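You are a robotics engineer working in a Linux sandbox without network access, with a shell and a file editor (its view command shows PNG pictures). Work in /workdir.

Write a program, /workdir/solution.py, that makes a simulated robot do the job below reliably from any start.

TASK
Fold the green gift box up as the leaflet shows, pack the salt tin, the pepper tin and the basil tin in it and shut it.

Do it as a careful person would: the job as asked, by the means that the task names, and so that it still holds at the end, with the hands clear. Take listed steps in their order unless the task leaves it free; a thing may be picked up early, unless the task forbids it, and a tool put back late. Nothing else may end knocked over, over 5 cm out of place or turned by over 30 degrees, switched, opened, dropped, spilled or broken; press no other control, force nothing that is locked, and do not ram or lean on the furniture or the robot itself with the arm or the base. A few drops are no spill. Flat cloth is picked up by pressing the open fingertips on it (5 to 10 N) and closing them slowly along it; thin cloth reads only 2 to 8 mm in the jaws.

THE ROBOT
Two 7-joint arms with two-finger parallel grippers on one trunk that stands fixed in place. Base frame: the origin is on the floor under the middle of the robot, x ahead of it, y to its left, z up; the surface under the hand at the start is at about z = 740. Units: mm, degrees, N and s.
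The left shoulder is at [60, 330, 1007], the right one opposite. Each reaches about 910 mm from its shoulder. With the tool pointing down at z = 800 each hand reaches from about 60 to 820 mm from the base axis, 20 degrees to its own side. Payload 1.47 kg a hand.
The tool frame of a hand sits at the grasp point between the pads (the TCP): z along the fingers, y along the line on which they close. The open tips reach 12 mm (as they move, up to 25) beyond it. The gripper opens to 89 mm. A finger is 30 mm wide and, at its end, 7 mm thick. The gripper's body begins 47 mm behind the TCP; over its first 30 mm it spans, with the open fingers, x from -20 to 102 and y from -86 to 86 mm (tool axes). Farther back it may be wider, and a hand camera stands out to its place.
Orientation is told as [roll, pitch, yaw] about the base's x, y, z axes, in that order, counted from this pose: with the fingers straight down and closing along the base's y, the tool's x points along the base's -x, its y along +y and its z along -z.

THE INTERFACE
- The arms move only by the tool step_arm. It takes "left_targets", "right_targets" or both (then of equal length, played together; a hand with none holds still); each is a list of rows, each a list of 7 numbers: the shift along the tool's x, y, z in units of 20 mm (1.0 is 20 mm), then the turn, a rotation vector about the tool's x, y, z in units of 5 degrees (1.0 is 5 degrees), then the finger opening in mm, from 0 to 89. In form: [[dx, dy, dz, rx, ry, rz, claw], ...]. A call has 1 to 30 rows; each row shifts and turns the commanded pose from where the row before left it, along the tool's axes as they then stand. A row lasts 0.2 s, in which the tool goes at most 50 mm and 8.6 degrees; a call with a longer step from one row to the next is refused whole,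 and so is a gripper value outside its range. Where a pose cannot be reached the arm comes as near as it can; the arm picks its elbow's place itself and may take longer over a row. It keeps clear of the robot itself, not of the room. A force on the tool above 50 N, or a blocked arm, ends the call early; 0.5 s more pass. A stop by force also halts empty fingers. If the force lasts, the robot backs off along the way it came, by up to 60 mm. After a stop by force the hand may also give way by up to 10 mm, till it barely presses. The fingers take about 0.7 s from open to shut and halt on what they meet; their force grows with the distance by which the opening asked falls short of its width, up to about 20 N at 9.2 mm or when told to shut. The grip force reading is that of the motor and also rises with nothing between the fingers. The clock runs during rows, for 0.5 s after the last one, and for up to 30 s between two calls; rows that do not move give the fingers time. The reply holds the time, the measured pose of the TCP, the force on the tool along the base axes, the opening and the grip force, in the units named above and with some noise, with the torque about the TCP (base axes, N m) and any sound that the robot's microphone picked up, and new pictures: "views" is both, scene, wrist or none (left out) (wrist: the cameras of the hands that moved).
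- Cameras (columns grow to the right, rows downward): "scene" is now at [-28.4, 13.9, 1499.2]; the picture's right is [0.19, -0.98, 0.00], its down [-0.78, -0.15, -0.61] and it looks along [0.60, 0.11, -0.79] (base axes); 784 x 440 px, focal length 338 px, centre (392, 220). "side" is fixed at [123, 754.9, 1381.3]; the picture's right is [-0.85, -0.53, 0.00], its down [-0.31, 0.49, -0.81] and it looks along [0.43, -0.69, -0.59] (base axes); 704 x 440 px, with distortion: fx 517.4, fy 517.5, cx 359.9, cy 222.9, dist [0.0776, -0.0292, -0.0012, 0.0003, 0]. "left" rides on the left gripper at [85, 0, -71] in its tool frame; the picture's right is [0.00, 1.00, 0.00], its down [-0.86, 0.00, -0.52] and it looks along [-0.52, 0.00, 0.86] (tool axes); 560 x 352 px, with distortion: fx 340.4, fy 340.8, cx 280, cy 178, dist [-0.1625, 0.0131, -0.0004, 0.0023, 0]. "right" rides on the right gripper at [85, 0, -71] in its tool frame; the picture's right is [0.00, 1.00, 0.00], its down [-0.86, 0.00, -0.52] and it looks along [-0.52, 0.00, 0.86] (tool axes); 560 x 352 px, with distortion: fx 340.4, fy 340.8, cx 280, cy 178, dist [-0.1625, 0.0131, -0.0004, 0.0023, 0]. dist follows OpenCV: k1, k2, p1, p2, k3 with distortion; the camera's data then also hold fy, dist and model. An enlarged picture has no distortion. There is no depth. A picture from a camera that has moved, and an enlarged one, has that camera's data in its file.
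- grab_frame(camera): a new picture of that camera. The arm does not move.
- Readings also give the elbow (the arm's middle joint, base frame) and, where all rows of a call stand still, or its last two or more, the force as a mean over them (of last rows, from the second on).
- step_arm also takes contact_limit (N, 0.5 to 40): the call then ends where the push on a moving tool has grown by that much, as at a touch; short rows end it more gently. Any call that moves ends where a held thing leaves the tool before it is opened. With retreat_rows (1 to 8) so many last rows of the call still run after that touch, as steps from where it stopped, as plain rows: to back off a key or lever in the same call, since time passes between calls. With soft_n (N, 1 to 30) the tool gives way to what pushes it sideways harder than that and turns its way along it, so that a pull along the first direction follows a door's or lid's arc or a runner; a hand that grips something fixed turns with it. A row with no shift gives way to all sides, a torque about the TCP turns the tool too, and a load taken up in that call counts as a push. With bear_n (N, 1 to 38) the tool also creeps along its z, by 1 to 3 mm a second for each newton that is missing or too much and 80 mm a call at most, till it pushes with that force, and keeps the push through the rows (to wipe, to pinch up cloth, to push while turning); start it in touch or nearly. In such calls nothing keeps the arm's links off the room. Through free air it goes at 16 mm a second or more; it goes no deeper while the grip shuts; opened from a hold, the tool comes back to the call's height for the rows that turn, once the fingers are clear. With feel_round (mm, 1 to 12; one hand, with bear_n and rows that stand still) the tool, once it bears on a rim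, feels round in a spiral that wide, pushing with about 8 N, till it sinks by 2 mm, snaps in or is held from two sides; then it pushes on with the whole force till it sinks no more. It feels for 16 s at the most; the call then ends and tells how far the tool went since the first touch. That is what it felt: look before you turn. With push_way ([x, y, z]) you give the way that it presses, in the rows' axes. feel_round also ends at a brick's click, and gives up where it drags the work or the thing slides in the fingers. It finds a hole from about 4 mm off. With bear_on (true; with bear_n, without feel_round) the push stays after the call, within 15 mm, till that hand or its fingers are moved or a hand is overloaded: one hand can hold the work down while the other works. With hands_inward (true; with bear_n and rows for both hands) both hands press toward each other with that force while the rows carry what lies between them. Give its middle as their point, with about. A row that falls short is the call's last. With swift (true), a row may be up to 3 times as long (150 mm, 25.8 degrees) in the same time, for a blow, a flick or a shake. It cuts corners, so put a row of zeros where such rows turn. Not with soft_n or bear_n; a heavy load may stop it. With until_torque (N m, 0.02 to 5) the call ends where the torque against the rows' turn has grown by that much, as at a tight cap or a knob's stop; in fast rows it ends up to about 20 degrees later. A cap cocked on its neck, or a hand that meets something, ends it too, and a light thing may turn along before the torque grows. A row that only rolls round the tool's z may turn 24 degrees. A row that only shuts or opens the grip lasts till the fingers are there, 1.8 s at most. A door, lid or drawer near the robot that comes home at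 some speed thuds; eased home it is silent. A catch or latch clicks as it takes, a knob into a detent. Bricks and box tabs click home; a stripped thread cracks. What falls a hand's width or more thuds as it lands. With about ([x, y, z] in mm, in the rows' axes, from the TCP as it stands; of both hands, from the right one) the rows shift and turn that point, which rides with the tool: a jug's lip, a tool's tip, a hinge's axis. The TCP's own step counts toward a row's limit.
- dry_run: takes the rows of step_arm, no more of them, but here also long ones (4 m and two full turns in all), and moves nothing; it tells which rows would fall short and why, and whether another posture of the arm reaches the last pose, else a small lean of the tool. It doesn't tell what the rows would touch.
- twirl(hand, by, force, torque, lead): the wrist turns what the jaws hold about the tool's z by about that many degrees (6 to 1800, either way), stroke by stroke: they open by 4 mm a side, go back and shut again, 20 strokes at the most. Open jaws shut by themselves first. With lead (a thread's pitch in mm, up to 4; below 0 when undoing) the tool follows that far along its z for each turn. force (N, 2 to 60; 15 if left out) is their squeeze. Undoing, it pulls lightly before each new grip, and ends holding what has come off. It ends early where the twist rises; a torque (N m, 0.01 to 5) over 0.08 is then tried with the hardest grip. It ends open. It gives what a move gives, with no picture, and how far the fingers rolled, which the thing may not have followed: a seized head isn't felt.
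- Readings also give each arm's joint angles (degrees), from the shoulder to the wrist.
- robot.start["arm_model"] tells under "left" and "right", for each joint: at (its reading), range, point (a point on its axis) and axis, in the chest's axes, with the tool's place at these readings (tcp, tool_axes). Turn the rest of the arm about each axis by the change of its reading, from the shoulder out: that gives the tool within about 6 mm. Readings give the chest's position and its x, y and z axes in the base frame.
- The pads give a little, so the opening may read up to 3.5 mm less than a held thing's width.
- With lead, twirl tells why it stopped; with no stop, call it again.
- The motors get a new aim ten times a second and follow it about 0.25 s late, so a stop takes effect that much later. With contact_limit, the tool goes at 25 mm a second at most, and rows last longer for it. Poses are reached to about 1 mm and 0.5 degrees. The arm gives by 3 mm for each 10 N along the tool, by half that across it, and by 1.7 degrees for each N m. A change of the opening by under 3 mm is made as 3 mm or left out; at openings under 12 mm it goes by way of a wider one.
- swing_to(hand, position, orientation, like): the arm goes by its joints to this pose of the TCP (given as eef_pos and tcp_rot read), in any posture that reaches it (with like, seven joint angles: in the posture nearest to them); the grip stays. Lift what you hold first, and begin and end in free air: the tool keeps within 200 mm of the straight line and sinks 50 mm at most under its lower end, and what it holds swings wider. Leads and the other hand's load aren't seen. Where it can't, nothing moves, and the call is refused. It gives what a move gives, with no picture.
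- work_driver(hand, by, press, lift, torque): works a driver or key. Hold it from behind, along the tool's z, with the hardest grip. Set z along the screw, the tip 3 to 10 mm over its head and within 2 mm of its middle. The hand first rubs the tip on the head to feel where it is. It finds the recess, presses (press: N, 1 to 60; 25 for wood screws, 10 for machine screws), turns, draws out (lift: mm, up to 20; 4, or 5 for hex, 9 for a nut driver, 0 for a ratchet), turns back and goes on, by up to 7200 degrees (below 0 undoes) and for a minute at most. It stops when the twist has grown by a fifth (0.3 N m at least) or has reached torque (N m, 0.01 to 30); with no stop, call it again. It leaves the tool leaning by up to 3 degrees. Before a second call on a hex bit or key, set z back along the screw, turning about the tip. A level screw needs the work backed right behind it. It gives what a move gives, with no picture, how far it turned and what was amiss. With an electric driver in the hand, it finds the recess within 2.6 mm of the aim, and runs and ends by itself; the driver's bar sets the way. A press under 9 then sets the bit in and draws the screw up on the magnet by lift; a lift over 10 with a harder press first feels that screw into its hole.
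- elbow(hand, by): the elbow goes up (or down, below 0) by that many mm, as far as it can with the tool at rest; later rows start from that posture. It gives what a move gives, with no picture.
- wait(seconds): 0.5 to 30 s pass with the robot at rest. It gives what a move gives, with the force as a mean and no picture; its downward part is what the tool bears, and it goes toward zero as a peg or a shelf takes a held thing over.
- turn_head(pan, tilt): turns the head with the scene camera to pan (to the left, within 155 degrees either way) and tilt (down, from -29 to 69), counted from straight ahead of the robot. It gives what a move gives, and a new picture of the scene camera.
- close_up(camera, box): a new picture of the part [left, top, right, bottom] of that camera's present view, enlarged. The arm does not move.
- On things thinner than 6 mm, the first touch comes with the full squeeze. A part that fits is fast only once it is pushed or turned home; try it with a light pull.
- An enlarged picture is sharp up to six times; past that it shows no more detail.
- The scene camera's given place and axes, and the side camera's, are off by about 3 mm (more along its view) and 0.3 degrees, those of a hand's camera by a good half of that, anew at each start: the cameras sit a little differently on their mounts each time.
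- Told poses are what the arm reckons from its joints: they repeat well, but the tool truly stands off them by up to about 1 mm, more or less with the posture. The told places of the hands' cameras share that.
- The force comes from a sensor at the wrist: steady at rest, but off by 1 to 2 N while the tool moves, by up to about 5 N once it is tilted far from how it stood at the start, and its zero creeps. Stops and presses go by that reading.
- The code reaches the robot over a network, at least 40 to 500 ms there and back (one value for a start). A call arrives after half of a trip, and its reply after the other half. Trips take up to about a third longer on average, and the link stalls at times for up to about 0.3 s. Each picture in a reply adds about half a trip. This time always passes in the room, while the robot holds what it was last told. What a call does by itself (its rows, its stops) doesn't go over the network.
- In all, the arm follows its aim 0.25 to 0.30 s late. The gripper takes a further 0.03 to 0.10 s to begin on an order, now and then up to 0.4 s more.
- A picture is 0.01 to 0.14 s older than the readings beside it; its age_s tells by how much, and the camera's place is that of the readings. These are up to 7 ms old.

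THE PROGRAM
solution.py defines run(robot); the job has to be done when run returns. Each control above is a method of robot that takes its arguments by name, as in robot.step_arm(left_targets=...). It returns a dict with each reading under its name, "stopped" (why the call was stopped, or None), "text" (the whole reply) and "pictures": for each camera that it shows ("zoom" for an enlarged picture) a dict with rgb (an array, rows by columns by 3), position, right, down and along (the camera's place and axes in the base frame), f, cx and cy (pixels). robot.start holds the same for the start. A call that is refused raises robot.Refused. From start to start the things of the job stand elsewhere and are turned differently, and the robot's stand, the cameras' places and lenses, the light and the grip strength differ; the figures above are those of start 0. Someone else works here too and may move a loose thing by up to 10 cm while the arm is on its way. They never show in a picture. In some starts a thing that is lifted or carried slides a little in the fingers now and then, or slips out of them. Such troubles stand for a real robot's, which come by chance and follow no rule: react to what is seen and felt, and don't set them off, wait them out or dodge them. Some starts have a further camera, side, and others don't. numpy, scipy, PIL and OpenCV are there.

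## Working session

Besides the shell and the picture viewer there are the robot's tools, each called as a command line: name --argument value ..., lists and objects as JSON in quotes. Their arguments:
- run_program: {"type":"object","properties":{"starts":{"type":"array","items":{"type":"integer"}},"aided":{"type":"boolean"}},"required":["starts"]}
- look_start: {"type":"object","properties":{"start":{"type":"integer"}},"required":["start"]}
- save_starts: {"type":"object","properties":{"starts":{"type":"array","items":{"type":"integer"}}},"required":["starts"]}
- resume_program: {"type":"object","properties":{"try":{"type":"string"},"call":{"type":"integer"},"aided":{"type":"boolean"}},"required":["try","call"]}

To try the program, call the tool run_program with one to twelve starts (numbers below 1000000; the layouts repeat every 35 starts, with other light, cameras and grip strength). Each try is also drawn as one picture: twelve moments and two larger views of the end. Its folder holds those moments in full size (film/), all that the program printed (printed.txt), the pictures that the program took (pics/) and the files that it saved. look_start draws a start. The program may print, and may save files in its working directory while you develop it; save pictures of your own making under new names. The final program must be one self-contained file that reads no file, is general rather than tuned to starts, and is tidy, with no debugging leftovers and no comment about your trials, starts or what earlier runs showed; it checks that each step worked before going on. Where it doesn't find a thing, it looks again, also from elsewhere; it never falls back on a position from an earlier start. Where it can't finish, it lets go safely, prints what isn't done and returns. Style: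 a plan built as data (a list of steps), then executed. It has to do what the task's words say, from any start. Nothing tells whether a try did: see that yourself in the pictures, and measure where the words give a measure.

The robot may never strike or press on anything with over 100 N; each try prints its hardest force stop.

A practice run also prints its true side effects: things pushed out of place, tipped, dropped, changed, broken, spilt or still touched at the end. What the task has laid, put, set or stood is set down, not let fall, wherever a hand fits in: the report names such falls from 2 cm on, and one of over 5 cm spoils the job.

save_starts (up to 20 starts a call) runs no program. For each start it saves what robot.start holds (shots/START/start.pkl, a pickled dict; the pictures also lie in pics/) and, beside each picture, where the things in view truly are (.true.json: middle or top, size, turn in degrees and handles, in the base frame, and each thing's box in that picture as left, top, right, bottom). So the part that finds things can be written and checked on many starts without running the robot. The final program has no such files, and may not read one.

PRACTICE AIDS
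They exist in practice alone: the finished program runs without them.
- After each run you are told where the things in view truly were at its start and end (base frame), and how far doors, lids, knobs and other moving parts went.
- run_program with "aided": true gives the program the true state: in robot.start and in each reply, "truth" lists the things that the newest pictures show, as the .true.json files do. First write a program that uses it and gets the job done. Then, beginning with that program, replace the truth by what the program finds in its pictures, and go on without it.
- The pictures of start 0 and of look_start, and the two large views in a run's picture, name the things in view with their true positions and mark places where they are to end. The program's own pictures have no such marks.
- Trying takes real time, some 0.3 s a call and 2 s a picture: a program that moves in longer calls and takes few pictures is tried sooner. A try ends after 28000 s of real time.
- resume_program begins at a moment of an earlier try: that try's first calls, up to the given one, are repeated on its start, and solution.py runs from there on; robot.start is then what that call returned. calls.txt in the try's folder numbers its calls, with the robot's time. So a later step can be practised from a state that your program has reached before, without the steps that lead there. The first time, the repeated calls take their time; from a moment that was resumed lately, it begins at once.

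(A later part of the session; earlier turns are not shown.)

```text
truly, at the end (base frame, mm): green gift box middle [479.0, 47.0, 741.0], turned -91.0 degrees; salt tin middle [488.0, 88.0, 752.0], turned -3.0 degrees; green gift box inside top [483.0, 46.0, 743.0], turned -91.0 degrees; basil tin middle [486.0, 46.0, 752.0], turned -3.0 degrees; green gift box left wall top middle [481.0, 132.0, 805.0], turned to 89.5 degrees (shut 90.0, open 0.0); green gift box left outer wall middle [481.0, 135.0, 773.0], turned to 89.6 degrees (shut 90.0, open 0.0); green gift box left front ear middle [451.0, 132.0, 772.0], turned to 89.5 degrees (shut 90.0, open 0.0); green gift box left lid wing middle [482.0, 124.0, 779.0], turned to 89.0 degrees (shut 90.0, open 0.0); green gift box left inner wall middle [481.0, 128.0, 774.0], turned to 89.8 degrees (shut 90.0, open 0.0); green gift box left back ear middle [511.0, 131.0, 771.0], turned to 89.5 degrees (shut 90.0, open 0.0); green gift box lid middle [480.0, 47.0, 802.0], turned to 91.3 degrees (shut 90.0, open 0.0); green gift box right wall top middle [477.0, -39.0, 805.0], turned to 89.7 degrees (shut 90.0, open 0.0); green gift box front wall middle [425.0, 48.0, 773.0], turned to 89.3 degrees (shut 90.0, open 0.0); green gift box tuck flap middle [428.0, 48.0, 772.0], turned to 88.3 degrees (shut 90.0, open 0.0); green gift box right outer wall middle [477.0, -42.0, 773.0], turned to 89.6 degrees (shut 90.0, open 0.0); green gift box right front ear middle [447.0, -38.0, 772.0], turned to 89.5 degrees (shut 90.0, open 0.0)
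truly, parts that move: green gift box right lid wing turns from 90 (shut) to 0 (open) degrees: 0 at the start, -2.3 to 152.6 on the way, 90.6 at the end; green gift box right back ear turns from 90 (shut) to 0 (open) degrees: 0 at the start, -1.6 to 154.3 on the way, 89.5 at the end; green gift box lid turns from 90 (shut) to 0 (open) degrees: -0 at the start, -37.9 to 91.3 on the way, 91.3 at the end; green gift box left inner wall turns from 90 (shut) to 0 (open) degrees: 0 at the start, -0.1 to 110.5 on the way, 89.8 at the end; green gift box back wall turns from 90 (shut) to 0 (open) degrees: -0 at the start, -0 to 135.6 on the way, 91 at the end; green gift box tuck flap turns from 90 (shut) to 0 (open) degrees: -0 at the start, -0.1 to 117.2 on the way, 88.3 at the end; green gift box left wall top turns from 90 (shut) to 0 (open) degrees: 0 at the start, -0.1 to 92.4 on the way, 89.5 at the end; green gift box right outer wall turns from 90 (shut) to 0 (open) degrees: -0 at the start, -0 to 90.4 on the way, 89.6 at the end
The box is folded, packed and shut.

start 26: the program ran to its end; ended at 1285 s after 608 calls; force stops 0; side effects: none; picture: runs/100_start26/film.png
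truly, at the start (base frame, mm): green gift box middle [601.0, -67.0, 741.0], turned -36.0 degrees; salt tin middle [457.0, 132.0, 749.0], turned -167.0 degrees; green gift box inside top [603.0, -63.0, 743.0], turned -36.0 degrees; pepper tin middle [552.0, -439.0, 749.0], turned 38.0 degrees; basil tin middle [422.0, -160.0, 749.0], turned 173.0 degrees; green gift box left inner wall middle [447.0, 44.0, 741.0], turned to 0.0 degrees (shut 90.0, open 0.0); green gift box left wall top middle [475.0, 24.0, 741.0], turned to 0.0 degrees (shut 90.0, open 0.0); green gift box left outer wall middle [504.0, 3.0, 741.0], turned to -0.0 degrees (shut 90.0, open 0.0); green gift box left back ear middle [562.0, 65.0, 741.0], turned to 0.0 degrees (shut 90.0, open 0.0); green gift box left front ear middle [464.0, -72.0, 741.0], turned to -0.0 degrees (shut 90.0, open 0.0); green gift box left lid wing middle [619.0, 130.0, 741.0], turned to 0.0 degrees (shut 90.0, open 0.0); green gift box back wall middle [651.0, 3.0, 741.0], turned to -0.0 degrees (shut 90.0, open 0.0); green gift box front wall middle [551.0, -136.0, 741.0], turned to 0.0 degrees (shut 90.0, open 0.0); green gift box lid middle [700.0, 71.0, 741.0], turned to -0.0 degrees (shut 90.0, open 0.0); green gift box tuck flap middle [747.0, 136.0, 741.0], turned to -0.0 degrees (shut 90.0, open 0.0); green gift box right back ear middle [738.0, -62.0, 741.0], turned to 0.0 degrees (shut 90.0, open 0.0)
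truly, at the end (base frame, mm): green gift box middle [479.0, -30.0, 741.0], turned -89.0 degrees; salt tin middle [483.0, 11.0, 752.0], turned 179.0 degrees; green gift box inside top [483.0, -30.0, 743.0], turned -89.0 degrees; pepper tin middle [486.0, -74.0, 752.0], turned -179.0 degrees; basil tin middle [483.0, -31.0, 752.0], turned -180.0 degrees; green gift box right wall top middle [480.0, -115.0, 805.0], turned to 89.7 degrees (shut 90.0, open 0.0); green gift box right outer wall middle [480.0, -118.0, 773.0], turned to 89.6 degrees (shut 90.0, open 0.0); green gift box right front ear middle [449.0, -115.0, 772.0], turned to 89.5 degrees (shut 90.0, open 0.0); green gift box right lid wing middle [481.0, -106.0, 780.0], turned to 90.9 degrees (shut 90.0, open 0.0); green gift box right inner wall middle [480.0, -111.0, 774.0], turned to 89.6 degrees (shut 90.0, open 0.0); green gift box right back ear middle [510.0, -114.0, 771.0], turned to 89.5 degrees (shut 90.0, open 0.0); green gift box left wall top middle [478.0, 56.0, 805.0], turned to 88.6 degrees (shut 90.0, open 0.0); green gift box left outer wall middle [478.0, 59.0, 773.0], turned to 89.6 degrees (shut 90.0, open 0.0); green gift box left front ear middle [447.0, 55.0, 772.0], turned to 89.5 degrees (shut 90.0, open 0.0); green gift box lid middle [479.0, -30.0, 803.0], turned to 90.7 degrees (shut 90.0, open 0.0); green gift box left lid wing middle [479.0, 47.0, 780.0], turned to 90.6 degrees (shut 90.0, open 0.0)
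truly, parts that move: green gift box left inner wall turns from 90 (shut) to 0 (open) degrees: 0 at the start, 0 to 121.5 on the way, 90.7 at the end; green gift box left wall top turns from 90 (shut) to 0 (open) degrees: 0 at the start, 0 to 90.9 on the way, 88.6 at the end; green gift box left outer wall turns from 90 (shut) to 0 (open) degrees: -0 at the start, -0 to 90.4 on the way, 89.6 at the end; green gift box left back ear turns from 90 (shut) to 0 (open) degrees: 0 at the start, -1.4 to 149 on the way, 89.5 at the end; green gift box left front ear turns from 90 (shut) to 0 (open) degrees: -0 at the start, -39.5 to 147.4 on the way, 89.5 at the end; green gift box left lid wing turns from 90 (shut) to 0 (open) degrees: 0 at the start, 0 to 152.6 on the way, 90.6 at the end; green gift box back wall turns from 90 (shut) to 0 (open) degrees: -0 at the start, -0.3 to 135.8 on the way, 91.1 at the end; green gift box front wall turns from 90 (shut) to 0 (open) degrees: 0 at the start, 0 to 149.7 on the way, 89.2 at the end
Trouble in 'fold the back wall up': the right hand met something on its way
The box is folded, packed and shut.

start 27: the program ran to its end; ended at 391 s after 170 calls; force stops 0; side effects: none; picture: runs/100_start27/film.png
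truly, at the start (base frame, mm): green gift box middle [604.0, -188.0, 741.0], turned 32.0 degrees; salt tin middle [525.0, 215.0, 749.0], turned -90.0 degrees; green gift box inside top [602.0, -185.0, 743.0], turned 32.0 degrees; pepper tin middle [542.0, -386.0, 749.0], turned 169.0 degrees; basil tin middle [758.0, -377.0, 749.0], turned 113.0 degrees; green gift box tuck flap middle [470.0, 22.0, 741.0], turned to -0.0 degrees (shut 90.0, open 0.0); green gift box lid middle [513.0, -45.0, 741.0], turned to -0.0 degrees (shut 90.0, open 0.0); green gift box left inner wall middle [444.0, -290.0, 741.0], turned to -0.0 degrees (shut 90.0, open 0.0); green gift box left wall top middle [473.0, -271.0, 741.0], turned to -0.0 degrees (shut 90.0, open 0.0); green gift box left lid wing middle [428.0, -99.0, 741.0], turned to 0.0 degrees (shut 90.0, open 0.0); green gift box right lid wing middle [597.0, 9.0, 741.0], turned to 0.0 degrees (shut 90.0, open 0.0); green gift box left outer wall middle [503.0, -253.0, 741.0], turned to -0.0 degrees (shut 90.0, open 0.0); green gift box left front ear middle [557.0, -317.0, 741.0], turned to -0.0 degrees (shut 90.0, open 0.0); green gift box back wall middle [558.0, -116.0, 741.0], turned to -0.0 degrees (shut 90.0, open 0.0); green gift box left back ear middle [467.0, -176.0, 741.0], turned to 0.0 degrees (shut 90.0, open 0.0); green gift box right back ear middle [650.0, -59.0, 741.0], turned to 0.0 degrees (shut 90.0, open 0.0)
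truly, at the end (base frame, mm): green gift box middle [505.0, -50.0, 742.0], turned -88.0 degrees; salt tin middle [496.0, 240.0, 749.0], turned 180.0 degrees; green gift box inside top [509.0, -50.0, 743.0], turned -88.0 degrees; pepper tin middle [542.0, -386.0, 749.0], turned 169.0 degrees; basil tin middle [758.0, -377.0, 749.0], turned 113.0 degrees; green gift box right inner wall middle [512.0, -239.0, 742.0], turned to -0.0 degrees (shut 90.0, open 0.0); green gift box right wall top middle [511.0, -205.0, 742.0], turned to 0.1 degrees (shut 90.0, open 0.0); green gift box right front ear middle [425.0, -162.0, 742.0], turned to 0.6 degrees (shut 90.0, open 0.0); green gift box right outer wall middle [510.0, -170.0, 742.0], turned to -0.1 degrees (shut 90.0, open 0.0); green gift box left inner wall middle [498.0, 139.0, 742.0], turned to -0.0 degrees (shut 90.0, open 0.0); green gift box right back ear middle [593.0, -156.0, 742.0], turned to 0.0 degrees (shut 90.0, open 0.0); green gift box left wall top middle [499.0, 104.0, 742.0], turned to 0.0 degrees (shut 90.0, open 0.0); green gift box left outer wall middle [501.0, 70.0, 742.0], turned to 0.0 degrees (shut 90.0, open 0.0); green gift box left front ear middle [417.0, 55.0, 741.0], turned to 0.0 degrees (shut 90.0, open 0.0); green gift box front wall middle [420.0, -54.0, 741.0], turned to -0.2 degrees (shut 90.0, open 0.0); green gift box right lid wing middle [678.0, -144.0, 742.0], turned to 0.0 degrees (shut 90.0, open 0.0)
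truly, parts that move: green gift box tuck flap turns from 90 (shut) to 0 (open) degrees: -0 at the start, -0 to -0 on the way, -0 at the end; green gift box lid turns from 90 (shut) to 0 (open) degrees: -0 at the start, -0 to -0 on the way, 0 at the end; green gift box left inner wall turns from 90 (shut) to 0 (open) degrees: -0 at the start, -0 to -0 on the way, -0 at the end; green gift box left wall top turns from 90 (shut) to 0 (open) degrees: -0 at the start, -0 to -0 on the way, 0 at the end; green gift box left lid wing turns from 90 (shut) to 0 (open) degrees: 0 at the start, 0 to 0 on the way, 0 at the end; green gift box right lid wing turns from 90 (shut) to 0 (open) degrees: 0 at the start, 0 to 0 on the way, 0 at the end; green gift box left outer wall turns from 90 (shut) to 0 (open) degrees: -0 at the start, -0 to -0 on the way, 0 at the end; green gift box left front ear turns from 90 (shut) to 0 (open) degrees: -0 at the start, -0 to -0 on the way, 0 at the end
Trouble in 'move tins out of the way': the left hand met something on its way
Not done: pull the blank to the edge; fold the front wall up; fold the back wall up; fold the left ears in; fold the right ears in; fold the right side up; fold the left side up and latch it; open the lid wide; latch the right side; fold the lid's right wing; fold the lid's left wing; fold the tuck flap; pack the salt tin; slide the salt tin to -55 mm from the middle; pack the pepper tin; slide the pepper tin to 55 mm from the middle; pack the basil tin; slide the basil tin to 0 mm from the middle; slide the pepper tin to 41 mm from the middle; slide the salt tin to -41 mm from the middle; shut the lid

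start 28: the program ran to its end; ended at 1067 s after 564 calls; force stops 0; side effects: none; picture: runs/100_start28/film.png
truly, at the start (base frame, mm): green gift box middle [542.0, 145.0, 741.0], turned -84.0 degrees; salt tin middle [485.0, 408.0, 749.0], turned -168.0 degrees; green gift box inside top [545.0, 145.0, 743.0], turned -84.0 degrees; pepper tin middle [504.0, -149.0, 749.0], turned 47.0 degrees; basil tin middle [643.0, -219.0, 749.0], turned -74.0 degrees; green gift box left outer wall middle [528.0, 264.0, 741.0], turned to -0.0 degrees (shut 90.0, open 0.0); green gift box left front ear middle [446.0, 243.0, 741.0], turned to -0.0 degrees (shut 90.0, open 0.0); green gift box left wall top middle [524.0, 298.0, 741.0], turned to 0.0 degrees (shut 90.0, open 0.0); green gift box left inner wall middle [520.0, 332.0, 741.0], turned to 0.0 degrees (shut 90.0, open 0.0); green gift box left back ear middle [613.0, 262.0, 741.0], turned to 0.0 degrees (shut 90.0, open 0.0); green gift box front wall middle [457.0, 135.0, 741.0], turned to 0.0 degrees (shut 90.0, open 0.0); green gift box back wall middle [627.0, 154.0, 741.0], turned to -0.0 degrees (shut 90.0, open 0.0); green gift box left lid wing middle [699.0, 263.0, 741.0], turned to 0.0 degrees (shut 90.0, open 0.0); green gift box right front ear middle [470.0, 27.0, 741.0], turned to -0.0 degrees (shut 90.0, open 0.0); green gift box lid middle [710.0, 164.0, 741.0], turned to -0.0 degrees (shut 90.0, open 0.0); green gift box right outer wall middle [555.0, 25.0, 741.0], turned to -0.0 degrees (shut 90.0, open 0.0)
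truly, at the end (base frame, mm): green gift box middle [474.0, 47.0, 741.0], turned -91.0 degrees; salt tin middle [485.0, 91.0, 752.0], turned 177.0 degrees; green gift box inside top [478.0, 47.0, 743.0], turned -91.0 degrees; pepper tin middle [481.0, 8.0, 752.0], turned 179.0 degrees; basil tin middle [477.0, 49.0, 752.0], turned -2.0 degrees; green gift box left wall top middle [476.0, 133.0, 805.0], turned to 89.5 degrees (shut 90.0, open 0.0); green gift box left outer wall middle [476.0, 136.0, 773.0], turned to 89.6 degrees (shut 90.0, open 0.0); green gift box left front ear middle [445.0, 133.0, 772.0], turned to 89.5 degrees (shut 90.0, open 0.0); green gift box left lid wing middle [477.0, 124.0, 779.0], turned to 89.6 degrees (shut 90.0, open 0.0); green gift box left inner wall middle [476.0, 129.0, 774.0], turned to 89.8 degrees (shut 90.0, open 0.0); green gift box left back ear middle [505.0, 132.0, 771.0], turned to 89.5 degrees (shut 90.0, open 0.0); green gift box lid middle [474.0, 47.0, 802.0], turned to 91.4 degrees (shut 90.0, open 0.0); green gift box right wall top middle [472.0, -38.0, 805.0], turned to 90.1 degrees (shut 90.0, open 0.0); green gift box front wall middle [420.0, 49.0, 773.0], turned to 89.3 degrees (shut 90.0, open 0.0); green gift box tuck flap middle [423.0, 49.0, 772.0], turned to 88.2 degrees (shut 90.0, open 0.0); green gift box right outer wall middle [472.0, -41.0, 773.0], turned to 89.6 degrees (shut 90.0, open 0.0)
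truly, parts that move: green gift box left outer wall turns from 90 (shut) to 0 (open) degrees: -0 at the start, -0 to 90.4 on the way, 89.6 at the end; green gift box left front ear turns from 90 (shut) to 0 (open) degrees: -0 at the start, -27 to 145.8 on the way, 89.5 at the end; green gift box left wall top turns from 90 (shut) to 0 (open) degrees: 0 at the start, 0 to 91.9 on the way, 89.5 at the end; green gift box left inner wall turns from 90 (shut) to 0 (open) degrees: 0 at the start, 0 to 110.9 on the way, 89.8 at the end; green gift box left back ear turns from 90 (shut) to 0 (open) degrees: 0 at the start, -1 to 150.7 on the way, 89.5 at the end; green gift box front wall turns from 90 (shut) to 0 (open) degrees: 0 at the start, 0 to 146.2 on the way, 89.3 at the end; green gift box back wall turns from 90 (shut) to 0 (open) degrees: -0 at the start, -0 to 135 on the way, 91.1 at the end; green gift box left lid wing turns from 90 (shut) to 0 (open) degrees: 0 at the start, 0 to 151.2 on the way, 89.6 at the end
The box is folded, packed and shut.

start 29: the program ran to its end; ended at 1270 s after 608 calls; force stops 0; side effects: none; picture: runs/100_start29/film.png
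truly, at the start (base frame, mm): green gift box middle [590.0, 154.0, 741.0], turned -174.0 degrees; salt tin middle [620.0, 344.0, 749.0], turned 149.0 degrees; green gift box inside top [591.0, 150.0, 743.0], turned -174.0 degrees; pepper tin middle [504.0, -220.0, 749.0], turned -146.0 degrees; basil tin middle [678.0, -232.0, 749.0], turned 122.0 degrees; green gift box right front ear middle [473.0, 226.0, 741.0], turned to -0.0 degrees (shut 90.0, open 0.0); green gift box front wall middle [582.0, 239.0, 741.0], turned to 0.0 degrees (shut 90.0, open 0.0); green gift box right outer wall middle [471.0, 141.0, 741.0], turned to -0.0 degrees (shut 90.0, open 0.0); green gift box right wall top middle [436.0, 138.0, 741.0], turned to -0.0 degrees (shut 90.0, open 0.0); green gift box right inner wall middle [402.0, 134.0, 741.0], turned to -0.0 degrees (shut 90.0, open 0.0); green gift box right lid wing middle [508.0, -25.0, 741.0], turned to 0.0 degrees (shut 90.0, open 0.0); green gift box tuck flap middle [616.0, -94.0, 741.0], turned to -0.0 degrees (shut 90.0, open 0.0); green gift box right back ear middle [491.0, 59.0, 741.0], turned to 0.0 degrees (shut 90.0, open 0.0); green gift box lid middle [608.0, -15.0, 741.0], turned to -0.0 degrees (shut 90.0, open 0.0); green gift box left front ear middle [690.0, 249.0, 741.0], turned to -0.0 degrees (shut 90.0, open 0.0); green gift box back wall middle [599.0, 69.0, 741.0], turned to -0.0 degrees (shut 90.0, open 0.0)
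truly, at the end (base frame, mm): green gift box middle [483.0, 19.0, 741.0], turned -90.0 degrees; salt tin middle [492.0, 64.0, 752.0], turned -1.0 degrees; green gift box inside top [487.0, 19.0, 743.0], turned -90.0 degrees; pepper tin middle [494.0, -21.0, 752.0], turned 1.0 degrees; basil tin middle [487.0, 20.0, 752.0], turned -180.0 degrees; green gift box left wall top middle [483.0, 104.0, 804.0], turned to 92.3 degrees (shut 90.0, open 0.0); green gift box left outer wall middle [483.0, 108.0, 773.0], turned to 89.6 degrees (shut 90.0, open 0.0); green gift box left front ear middle [453.0, 104.0, 772.0], turned to 89.5 degrees (shut 90.0, open 0.0); green gift box left lid wing middle [484.0, 96.0, 779.0], turned to 90.6 degrees (shut 90.0, open 0.0); green gift box left inner wall middle [483.0, 100.0, 773.0], turned to 87.1 degrees (shut 90.0, open 0.0); green gift box left back ear middle [513.0, 104.0, 771.0], turned to 89.5 degrees (shut 90.0, open 0.0); green gift box right wall top middle [483.0, -66.0, 804.0], turned to 91.7 degrees (shut 90.0, open 0.0); green gift box right outer wall middle [483.0, -70.0, 773.0], turned to 89.6 degrees (shut 90.0, open 0.0); green gift box right front ear middle [452.0, -66.0, 772.0], turned to 89.5 degrees (shut 90.0, open 0.0); green gift box right lid wing middle [484.0, -58.0, 779.0], turned to 90.5 degrees (shut 90.0, open 0.0); green gift box right inner wall middle [483.0, -62.0, 773.0], turned to 87.7 degrees (shut 90.0, open 0.0)
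truly, parts that move: green gift box right front ear turns from 90 (shut) to 0 (open) degrees: -0 at the start, -27.9 to 148 on the way, 89.5 at the end; green gift box front wall turns from 90 (shut) to 0 (open) degrees: 0 at the start, 0 to 147 on the way, 89.3 at the end; green gift box right outer wall turns from 90 (shut) to 0 (open) degrees: -0 at the start, -0 to 90.4 on the way, 89.6 at the end; green gift box right wall top turns from 90 (shut) to 0 (open) degrees: -0 at the start, -0 to 92.8 on the way, 91.7 at the end; green gift box right inner wall turns from 90 (shut) to 0 (open) degrees: -0 at the start, -0 to 115.1 on the way, 87.7 at the end; green gift box right lid wing turns from 90 (shut) to 0 (open) degrees: 0 at the start, -1.7 to 152.9 on the way, 90.5 at the end; green gift box tuck flap turns from 90 (shut) to 0 (open) degrees: -0 at the start, -0.6 to 120.2 on the way, 88.5 at the end; green gift box right back ear turns from 90 (shut) to 0 (open) degrees: 0 at the start, -1.4 to 152.1 on the way, 89.5 at the end
Trouble in 'pack the pepper tin': the right hand has no proper hold
The box is folded, packed and shut.

start 30: the program ran to its end; ended at 1087 s after 546 calls; force stops 0; side effects: none; picture: runs/100_start30/film.png
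truly, at the start (base frame, mm): green gift box middle [526.0, -65.0, 741.0], turned -45.0 degrees; salt tin middle [501.0, 263.0, 749.0], turned -4.0 degrees; green gift box inside top [529.0, -63.0, 743.0], turned -45.0 degrees; pepper tin middle [470.0, -373.0, 749.0], turned -114.0 degrees; basil tin middle [725.0, -306.0, 749.0], turned -85.0 degrees; green gift box left inner wall middle [392.0, 68.0, 741.0], turned to 0.0 degrees (shut 90.0, open 0.0); green gift box left back ear middle [508.0, 71.0, 741.0], turned to 0.0 degrees (shut 90.0, open 0.0); green gift box left wall top middle [416.0, 44.0, 741.0], turned to 0.0 degrees (shut 90.0, open 0.0); green gift box left outer wall middle [441.0, 19.0, 741.0], turned to -0.0 degrees (shut 90.0, open 0.0); green gift box right front ear middle [544.0, -202.0, 741.0], turned to -0.0 degrees (shut 90.0, open 0.0); green gift box left lid wing middle [575.0, 125.0, 741.0], turned to 0.0 degrees (shut 90.0, open 0.0); green gift box left front ear middle [390.0, -48.0, 741.0], turned to -0.0 degrees (shut 90.0, open 0.0); green gift box front wall middle [466.0, -126.0, 741.0], turned to 0.0 degrees (shut 90.0, open 0.0); green gift box back wall middle [587.0, -5.0, 741.0], turned to -0.0 degrees (shut 90.0, open 0.0); green gift box lid middle [646.0, 55.0, 741.0], turned to -0.0 degrees (shut 90.0, open 0.0); green gift box right wall top middle [636.0, -175.0, 741.0], turned to 0.0 degrees (shut 90.0, open 0.0)
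truly, at the end (base frame, mm): green gift box middle [479.0, -28.0, 741.0], turned -92.0 degrees; salt tin middle [487.0, 15.0, 752.0], turned -4.0 degrees; green gift box inside top [483.0, -28.0, 743.0], turned -92.0 degrees; pepper tin middle [483.0, -70.0, 752.0], turned -2.0 degrees; basil tin middle [481.0, -27.0, 752.0], turned -2.0 degrees; green gift box right wall top middle [476.0, -113.0, 805.0], turned to 90.1 degrees (shut 90.0, open 0.0); green gift box right outer wall middle [475.0, -117.0, 773.0], turned to 89.6 degrees (shut 90.0, open 0.0); green gift box right front ear middle [445.0, -112.0, 772.0], turned to 89.5 degrees (shut 90.0, open 0.0); green gift box right lid wing middle [477.0, -105.0, 780.0], turned to 90.2 degrees (shut 90.0, open 0.0); green gift box right inner wall middle [476.0, -110.0, 774.0], turned to 89.2 degrees (shut 90.0, open 0.0); green gift box right back ear middle [505.0, -115.0, 771.0], turned to 89.5 degrees (shut 90.0, open 0.0); green gift box left wall top middle [482.0, 57.0, 804.0], turned to 93.2 degrees (shut 90.0, open 0.0); green gift box left outer wall middle [482.0, 60.0, 773.0], turned to 89.6 degrees (shut 90.0, open 0.0); green gift box left front ear middle [452.0, 58.0, 772.0], turned to 89.5 degrees (shut 90.0, open 0.0); green gift box left lid wing middle [483.0, 49.0, 780.0], turned to 89.0 degrees (shut 90.0, open 0.0); green gift box left inner wall middle [482.0, 53.0, 773.0], turned to 86.2 degrees (shut 90.0, open 0.0)
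truly, parts that move: green gift box left inner wall turns from 90 (shut) to 0 (open) degrees: 0 at the start, 0 to 110.2 on the way, 86.2 at the end; green gift box left back ear turns from 90 (shut) to 0 (open) degrees: 0 at the start, -1.4 to 150.2 on the way, 89.5 at the end; green gift box left wall top turns from 90 (shut) to 0 (open) degrees: 0 at the start, 0 to 94.3 on the way, 93.2 at the end; green gift box left outer wall turns from 90 (shut) to 0 (open) degrees: -0 at the start, -0 to 90.4 on the way, 89.6 at the end; green gift box right front ear turns from 90 (shut) to 0 (open) degrees: -0 at the start, -32.9 to 146.6 on the way, 89.5 at the end; green gift box left lid wing turns from 90 (shut) to 0 (open) degrees: 0 at the start, 0 to 150 on the way, 89 at the end; green gift box left front ear turns from 90 (shut) to 0 (open) degrees: -0 at the start, -32.9 to 148.3 on the way, 89.5 at the end; green gift box front wall turns from 90 (shut) to 0 (open) degrees: 0 at the start, 0 to 148.2 on the way, 89.2 at the end
The box is folded, packed and shut.

start 31: the program ran to its end; ended at 227 s after 116 calls; force stops 0; side effects: none; picture: runs/100_start31/film.png
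truly, at the start (base frame, mm): green gift box middle [571.0, -102.0, 741.0], turned -57.0 degrees; salt tin middle [601.0, 233.0, 749.0], turned -152.0 degrees; green gift box inside top [574.0, -100.0, 743.0], turned -57.0 degrees; pepper tin middle [669.0, -379.0, 749.0], turned -84.0 degrees; basil tin middle [561.0, -347.0, 749.0], turned 118.0 degrees; green gift box left inner wall middle [469.0, 57.0, 741.0], turned to 0.0 degrees (shut 90.0, open 0.0); green gift box left wall top middle [487.0, 28.0, 741.0], turned to 0.0 degrees (shut 90.0, open 0.0); green gift box left outer wall middle [506.0, -1.0, 741.0], turned to -0.0 degrees (shut 90.0, open 0.0); green gift box left front ear middle [441.0, -56.0, 741.0], turned to -0.0 degrees (shut 90.0, open 0.0); green gift box left back ear middle [583.0, 35.0, 741.0], turned to 0.0 degrees (shut 90.0, open 0.0); green gift box right front ear middle [558.0, -239.0, 741.0], turned to -0.0 degrees (shut 90.0, open 0.0); green gift box front wall middle [499.0, -148.0, 741.0], turned to 0.0 degrees (shut 90.0, open 0.0); green gift box right inner wall middle [672.0, -262.0, 741.0], turned to 0.0 degrees (shut 90.0, open 0.0); green gift box right wall top middle [654.0, -233.0, 741.0], turned to 0.0 degrees (shut 90.0, open 0.0); green gift box left lid wing middle [660.0, 74.0, 741.0], turned to 0.0 degrees (shut 90.0, open 0.0); green gift box right outer wall middle [635.0, -203.0, 741.0], turned to -0.0 degrees (shut 90.0, open 0.0)
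truly, at the end (base frame, mm): green gift box middle [505.0, -27.0, 742.0], turned -88.0 degrees; salt tin middle [601.0, 233.0, 749.0], turned -152.0 degrees; green gift box inside top [509.0, -27.0, 743.0], turned -88.0 degrees; pepper tin middle [669.0, -379.0, 749.0], turned -84.0 degrees; basil tin middle [561.0, -347.0, 749.0], turned 118.0 degrees; green gift box right inner wall middle [513.0, -216.0, 742.0], turned to 0.1 degrees (shut 90.0, open 0.0); green gift box right wall top middle [511.0, -182.0, 742.0], turned to -0.0 degrees (shut 90.0, open 0.0); green gift box left inner wall middle [498.0, 162.0, 742.0], turned to -0.0 degrees (shut 90.0, open 0.0); green gift box right front ear middle [425.0, -139.0, 742.0], turned to 1.1 degrees (shut 90.0, open 0.0); green gift box right outer wall middle [510.0, -147.0, 742.0], turned to -0.0 degrees (shut 90.0, open 0.0); green gift box left wall top middle [499.0, 128.0, 742.0], turned to -0.0 degrees (shut 90.0, open 0.0); green gift box left outer wall middle [501.0, 93.0, 742.0], turned to 0.0 degrees (shut 90.0, open 0.0); green gift box right back ear middle [594.0, -132.0, 742.0], turned to 0.0 degrees (shut 90.0, open 0.0); green gift box left front ear middle [417.0, 78.0, 741.0], turned to 0.0 degrees (shut 90.0, open 0.0); green gift box left back ear middle [585.0, 85.0, 742.0], turned to 0.1 degrees (shut 90.0, open 0.0); green gift box front wall middle [420.0, -30.0, 741.0], turned to -0.1 degrees (shut 90.0, open 0.0)
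truly, parts that move: green gift box left inner wall turns from 90 (shut) to 0 (open) degrees: 0 at the start, 0 to 0 on the way, -0 at the end; green gift box left wall top turns from 90 (shut) to 0 (open) degrees: 0 at the start, 0 to 0 on the way, -0 at the end; green gift box left outer wall turns from 90 (shut) to 0 (open) degrees: -0 at the start, -0 to -0 on the way, 0 at the end; green gift box left front ear turns from 90 (shut) to 0 (open) degrees: -0 at the start, -0 to -0 on the way, 0 at the end; green gift box left back ear turns from 90 (shut) to 0 (open) degrees: 0 at the start, 0 to 0.3 on the way, 0.1 at the end; green gift box right front ear turns from 90 (shut) to 0 (open) degrees: -0 at the start, -0 to 1.3 on the way, 1.1 at the end; green gift box front wall turns from 90 (shut) to 0 (open) degrees: 0 at the start, -0.1 to 0 on the way, -0.1 at the end; green gift box right inner wall turns from 90 (shut) to 0 (open) degrees: 0 at the start, 0 to 0.1 on the way, 0.1 at the end
Not done: pull the blank to the edge; fold the front wall up; fold the back wall up; fold the left ears in; fold the right ears in; fold the right side up; fold the left side up and latch it; open the lid wide; latch the right side; fold the lid's right wing; fold the lid's left wing; fold the tuck flap; pack the salt tin; slide the salt tin to -55 mm from the middle; pack the pepper tin; slide the pepper tin to 55 mm from the middle; pack the basil tin; slide the basil tin to 0 mm from the middle; slide the pepper tin to 41 mm from the middle; slide the salt tin to -41 mm from the middle; shut the lid
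```

```bash
cd /workdir; ls; ls runs* 2>/dev/null | tail -20; wc -l src/*; cat src/e_table.py
```

```text
dev
pics
runs
shots
solution.py
src
start0
099_start110
099_start115
099_start123
099_start143
099_start152
099_start157
099_start74
099_start87
100_start20
100_start21
100_start22
100_start23
100_start24
100_start25
100_start26
100_start27
100_start28
100_start29
100_start30
100_start31
  175 src/a_geom.py
  258 src/b_sight.py
  252 src/c_arms.py
  143 src/d_job.py
  205 src/e_table.py
  303 src/f_fold.py
  217 src/g_lid.py
  119 src/h_plan.py
 1672 total


# ---------------------------------------------------------------- moving tins

TIN_OPENING = 60
BESIDE_BOX = 260


def nearer_hand(place):
    return LEFT if place.y > 0 else RIGHT


def tin_grip(hand, place, pitch=0):
    """The grip across a tin on the table, the hand pitched toward its camera's side."""
    yaw = wrap(place.yaw + SIGN[hand] * 60, 180) - SIGN[hand] * 60
    return table_pose(hand, place.points(Z * 2.5), from_rpy(0, -pitch, yaw), 40).opened(28)


def cramped(job, tin):
    """Whether another tin leaves the fingers no room beside a tin, or the folded box the hand's camera."""
    place = job.tins[tin]
    u, v, _ = job.place.local(place.origin)
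    return (any(apart(place, other) < 70 for other in job.other_tins(tin))
            or bool(job.latched) and abs(u) < BESIDE_BOX - 15 and -175 < v < 290)


def lower_onto(arms, hand, pose):
    """Brings the fingertips down, along the fingers and slowly, till they touch at or before a pose."""
    above = pose.moved(Z * 8)
    arms.approach(hand, above.backed(120), 200)
    arms.move(hand, above.backed(65), step=20)
    if not (arms.move(hand, above, step=3, contact_limit=2.5) or arms.touch_down(hand, pose, 2.5)):
        raise Trouble(f"the {hand} hand found nothing under it")


def drag_tin(arms, hand, pose, offset):
    """Sets the shut fingertips on a tin's top at a pose, and draws the tin along."""
    lower_onto(arms, hand, pose)
    arms.press(hand, 5)
    arms.move(hand, arms.aim[hand].moved(offset), step=5, bear_n=5, push_way=arms.downward(hand))
    arms.shift(hand, Z * 20, step=10)
    arms.move(hand, arms.aim[hand].backed(90))


def pick_tin(job, hand, tin, pitch=0):
    """Finds a tin anew with the hand's camera from close above it, and lifts it."""
    arms = job.arms
    for _ in range(3):
        expected = job.tins[tin]
        arms.approach(hand, tin_grip(hand, expected, pitch).backed(100).opened(TIN_OPENING), 200)
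        view = job.hand_view(hand)
        place = spot_tin(view, tin, expected, (130, 130))
        place = place and fit_tin(view, tin, place)
        job.tins[tin] = place or expected
        if not place or cramped(job, tin):
            raise Trouble(f"the {tin} tin is not where it was")
        if apart(place, expected) < 20:
            break
    arms.take(hand, tin_grip(hand, place, pitch), TIN_OPENING, 30, 0, ONE_TIN)
    arms.shift(hand, Z * 35, step=15)
    arms.check_hold(hand, ONE_TIN)


def set_down(arms, hand, pose, gap):
    """Lowers a held tin till it touches, and lets go of it."""
    arms.check_hold(hand, ONE_TIN)
    arms.move(hand, pose.moved(Z * 20).opened(arms.aim[hand].gap), step=20)
    arms.check_hold(hand, ONE_TIN)
    arms.touch_down(hand, arms.aim[hand].moved(-Z * 20), 3.5)
    arms.grip(hand, gap)
    arms.shift(hand, Z * 25, step=12)


def clearance(tin, points):
    outside = np.maximum(abs(tin.local(points)[:, :2]) - TIN_SIZE[:2] / 2, 0)
    return np.linalg.norm(outside, axis=1).min()


def free_spot(job, hand, tin, busy):
    """The nearest spot in easy reach that is clear of the busy points and of the other tins."""
    front, left, right = job.table
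    others = job.other_tins(tin)
    spots = [Place(x, y, 0) for x in span(front + 55, front + 410, 15) for y in span(right + 40, left - 40, 10)]
    for margin in (28, 14):
        for spot in sorted(spots, key=lambda spot: apart(spot, job.tins[tin])):
            if (nearer_hand(spot) == hand and 305 < norm(from_shoulder(hand, spot)) < 690
                    and all(apart(spot, other) > 95 for other in others) and clearance(spot, busy) > margin):
                return spot
    raise Trouble(f"there is no room for the {tin} tin")


def park_tin(job, tin, busy):
    """Takes a tin to a free spot; one that cannot be gripped where it lies is dragged there."""
    arms, place = job.arms, job.tins[tin]
    hand = nearer_hand(place)
    goal = free_spot(job, hand, tin, busy)
    if cramped(job, tin):
        side = Side(hand, place._replace(yaw=0))
        top = table_pose(hand, place.points(Z * TIN_SIZE[2]), side.lean(0, 22), 0)
        drag_tin(arms, hand, top, goal.origin - place.origin)
        goal = goal._replace(yaw=place.yaw)
    else:
        pick_tin(job, hand, tin)
        arms.move(hand, tin_grip(hand, goal).moved(Z * 35), step=25)
        set_down(arms, hand, tin_grip(hand, goal), TIN_OPENING)
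    job.tins[tin] = goal
    arms.lift(hand, 120)


# ---------------------------------------------------------------- moving the flat blank

NOTCH = vec(134.5, 55, 0)
SLIDE_STEP = 2.5  # mm a row; fingertips that rub the table chatter if they go faster


def turning_place(table, yaw):
    rim = Place(0, 0, yaw).points(BLANK_RIM)
    return Place(min(570, table.front + 200, table.front + 440 - rim[:, 0].max()), table.work.y - 60 * sin(yaw), yaw)


def cage_poses(hand, places, diagonal, slack):
    """Shut fingers in a notch between an ear and a side wall, going and turning with the blank."""
    toward = vec(1, diagonal, 0)
    toward *= -SIGN[hand] * np.sign(places[0].axes[1] @ (toward * NOTCH))
    turn = -SIGN[hand] * (places[-1].yaw - places[0].yaw)
    yaw = -SIGN[hand] * np.clip(65, -10 - min(turn, 0), 135 - max(turn, 0))
    axes = places[0].axes.T @ from_rpy(0, 0, yaw)
    spot = toward * (NOTCH + abs(axes[:, :2]) @ (16, 6.3) + slack)
    return [table_pose(hand, place.points(spot), place.axes @ axes, 0) for place in places]


def next_leg(table, start, goal):
    """The diagonal to cage the blank by, and the places to which that hold takes it."""
    legs = []
    for diagonal in (1, -1):
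        slant = wrap(start.yaw + 24 * diagonal, 180)
        turn = np.clip(slant + wrap(-start.yaw), -70, 70) - slant
        left_over = abs(wrap(start.yaw + turn))
        way = [turning_place(table, yaw) for yaw in wrap(start.yaw) + span(0, turn, 10) if abs(yaw) > 25]
        way = np.array([start._replace(yaw=wrap(start.yaw)), *way, *([goal] if left_over < 1 else [])])
        places = [Place(*way[0])]
        for a, b in zip(way, way[1:]):
            count = int((norm(b[:2] - a[:2]) + 3 * abs(b[2] - a[2])) / SLIDE_STEP) + 2
            places += [Place(*values) for values in np.linspace(a, b, count)[1:]]
        cost = left_over + 5 * max(0, abs(slant) - 70) + abs(slant) / 100
        for hand in HANDS:
            spot = cage_poses(hand, [start], diagonal, 14)[0].point
            cost += 2 * max(0, table.front - spot[0]) + max(0, norm(from_shoulder(hand, spot)) - 720)
        legs.append((cost, diagonal, places))
    return min(legs)[1:]


def busy_points(job):
    """Points of the table that the blank will sweep or the hands will need while folding."""
    table, place = job.table, job.place
    points = [table.work.points([(u, v, 0) for u in span(-232, 232, 25) for v in span(-230, 55, 25)]),
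              table.flat.points(BLANK_RIM)]
    for _ in range(3):
        diagonal, places = next_leg(table, place, table.flat)
        for step in places[::8]:
            points += [step.points(BLANK_RIM), step.points([(153 * u, 73 * u * diagonal, 0) for u in (-1, 1)])]
        place = places[-1]
    return np.vstack(points)


def tins_in_the_way(job):
    busy = busy_points(job)
    return [tin for tin in TINS if clearance(job.tins[tin], busy) < 6]


def make_room(job):
    busy = busy_points(job)
    for tin in tins_in_the_way(job):
        park_tin(job, tin, busy)


def room_made(job):
    job.look()
    job.find_tins(TINS)
    return not tins_in_the_way(job)


def shift_blank(job, goal):
    """Cages the blank between two fingertips and slides it a leg of the way to its goal."""
    arms, slack = job.arms, 8 if job.calibrated else 14
    diagonal, places = next_leg(job.table, job.place, getattr(job.table, goal))
    nearer = span(slack, 2, SLIDE_STEP)
    closing = [(u, slack, 0) for u in nearer] + [(2, v, 0) for v in nearer]
    ways = {hand: [cage_poses(hand, places, diagonal, room)[0] for room in closing]
            + cage_poses(hand, places, diagonal, 2) for hand in HANDS}
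    arms.play({hand: [way[0].moved(Z * 90), way[0].moved(Z * 30)] for hand, way in ways.items()}, loose=True)
    for hand, way in ways.items():
        if arms.touch_down(hand, way[0], 2):
            height = arms.aim[hand].point[2] - way[0].point[2]
            if height > 8:
                raise Trouble(f"the {hand} hand met something beside the blank")
            ways[hand] = [pose.moved(Z * (height - 0.6)) for pose in way]
    arms.play(ways, loose=True, contact_limit=25)
    arms.play({hand: [arms.aim[hand].moved(Z * 80)] for hand in HANDS}, loose=True)
    job.place = places[-1]


def blank_placed(job, goal):
    job.look()
    return apart(job.place, getattr(job.table, goal)) < (10 if job.calibrated else 25) and abs(wrap(job.place.yaw)) < 4
```

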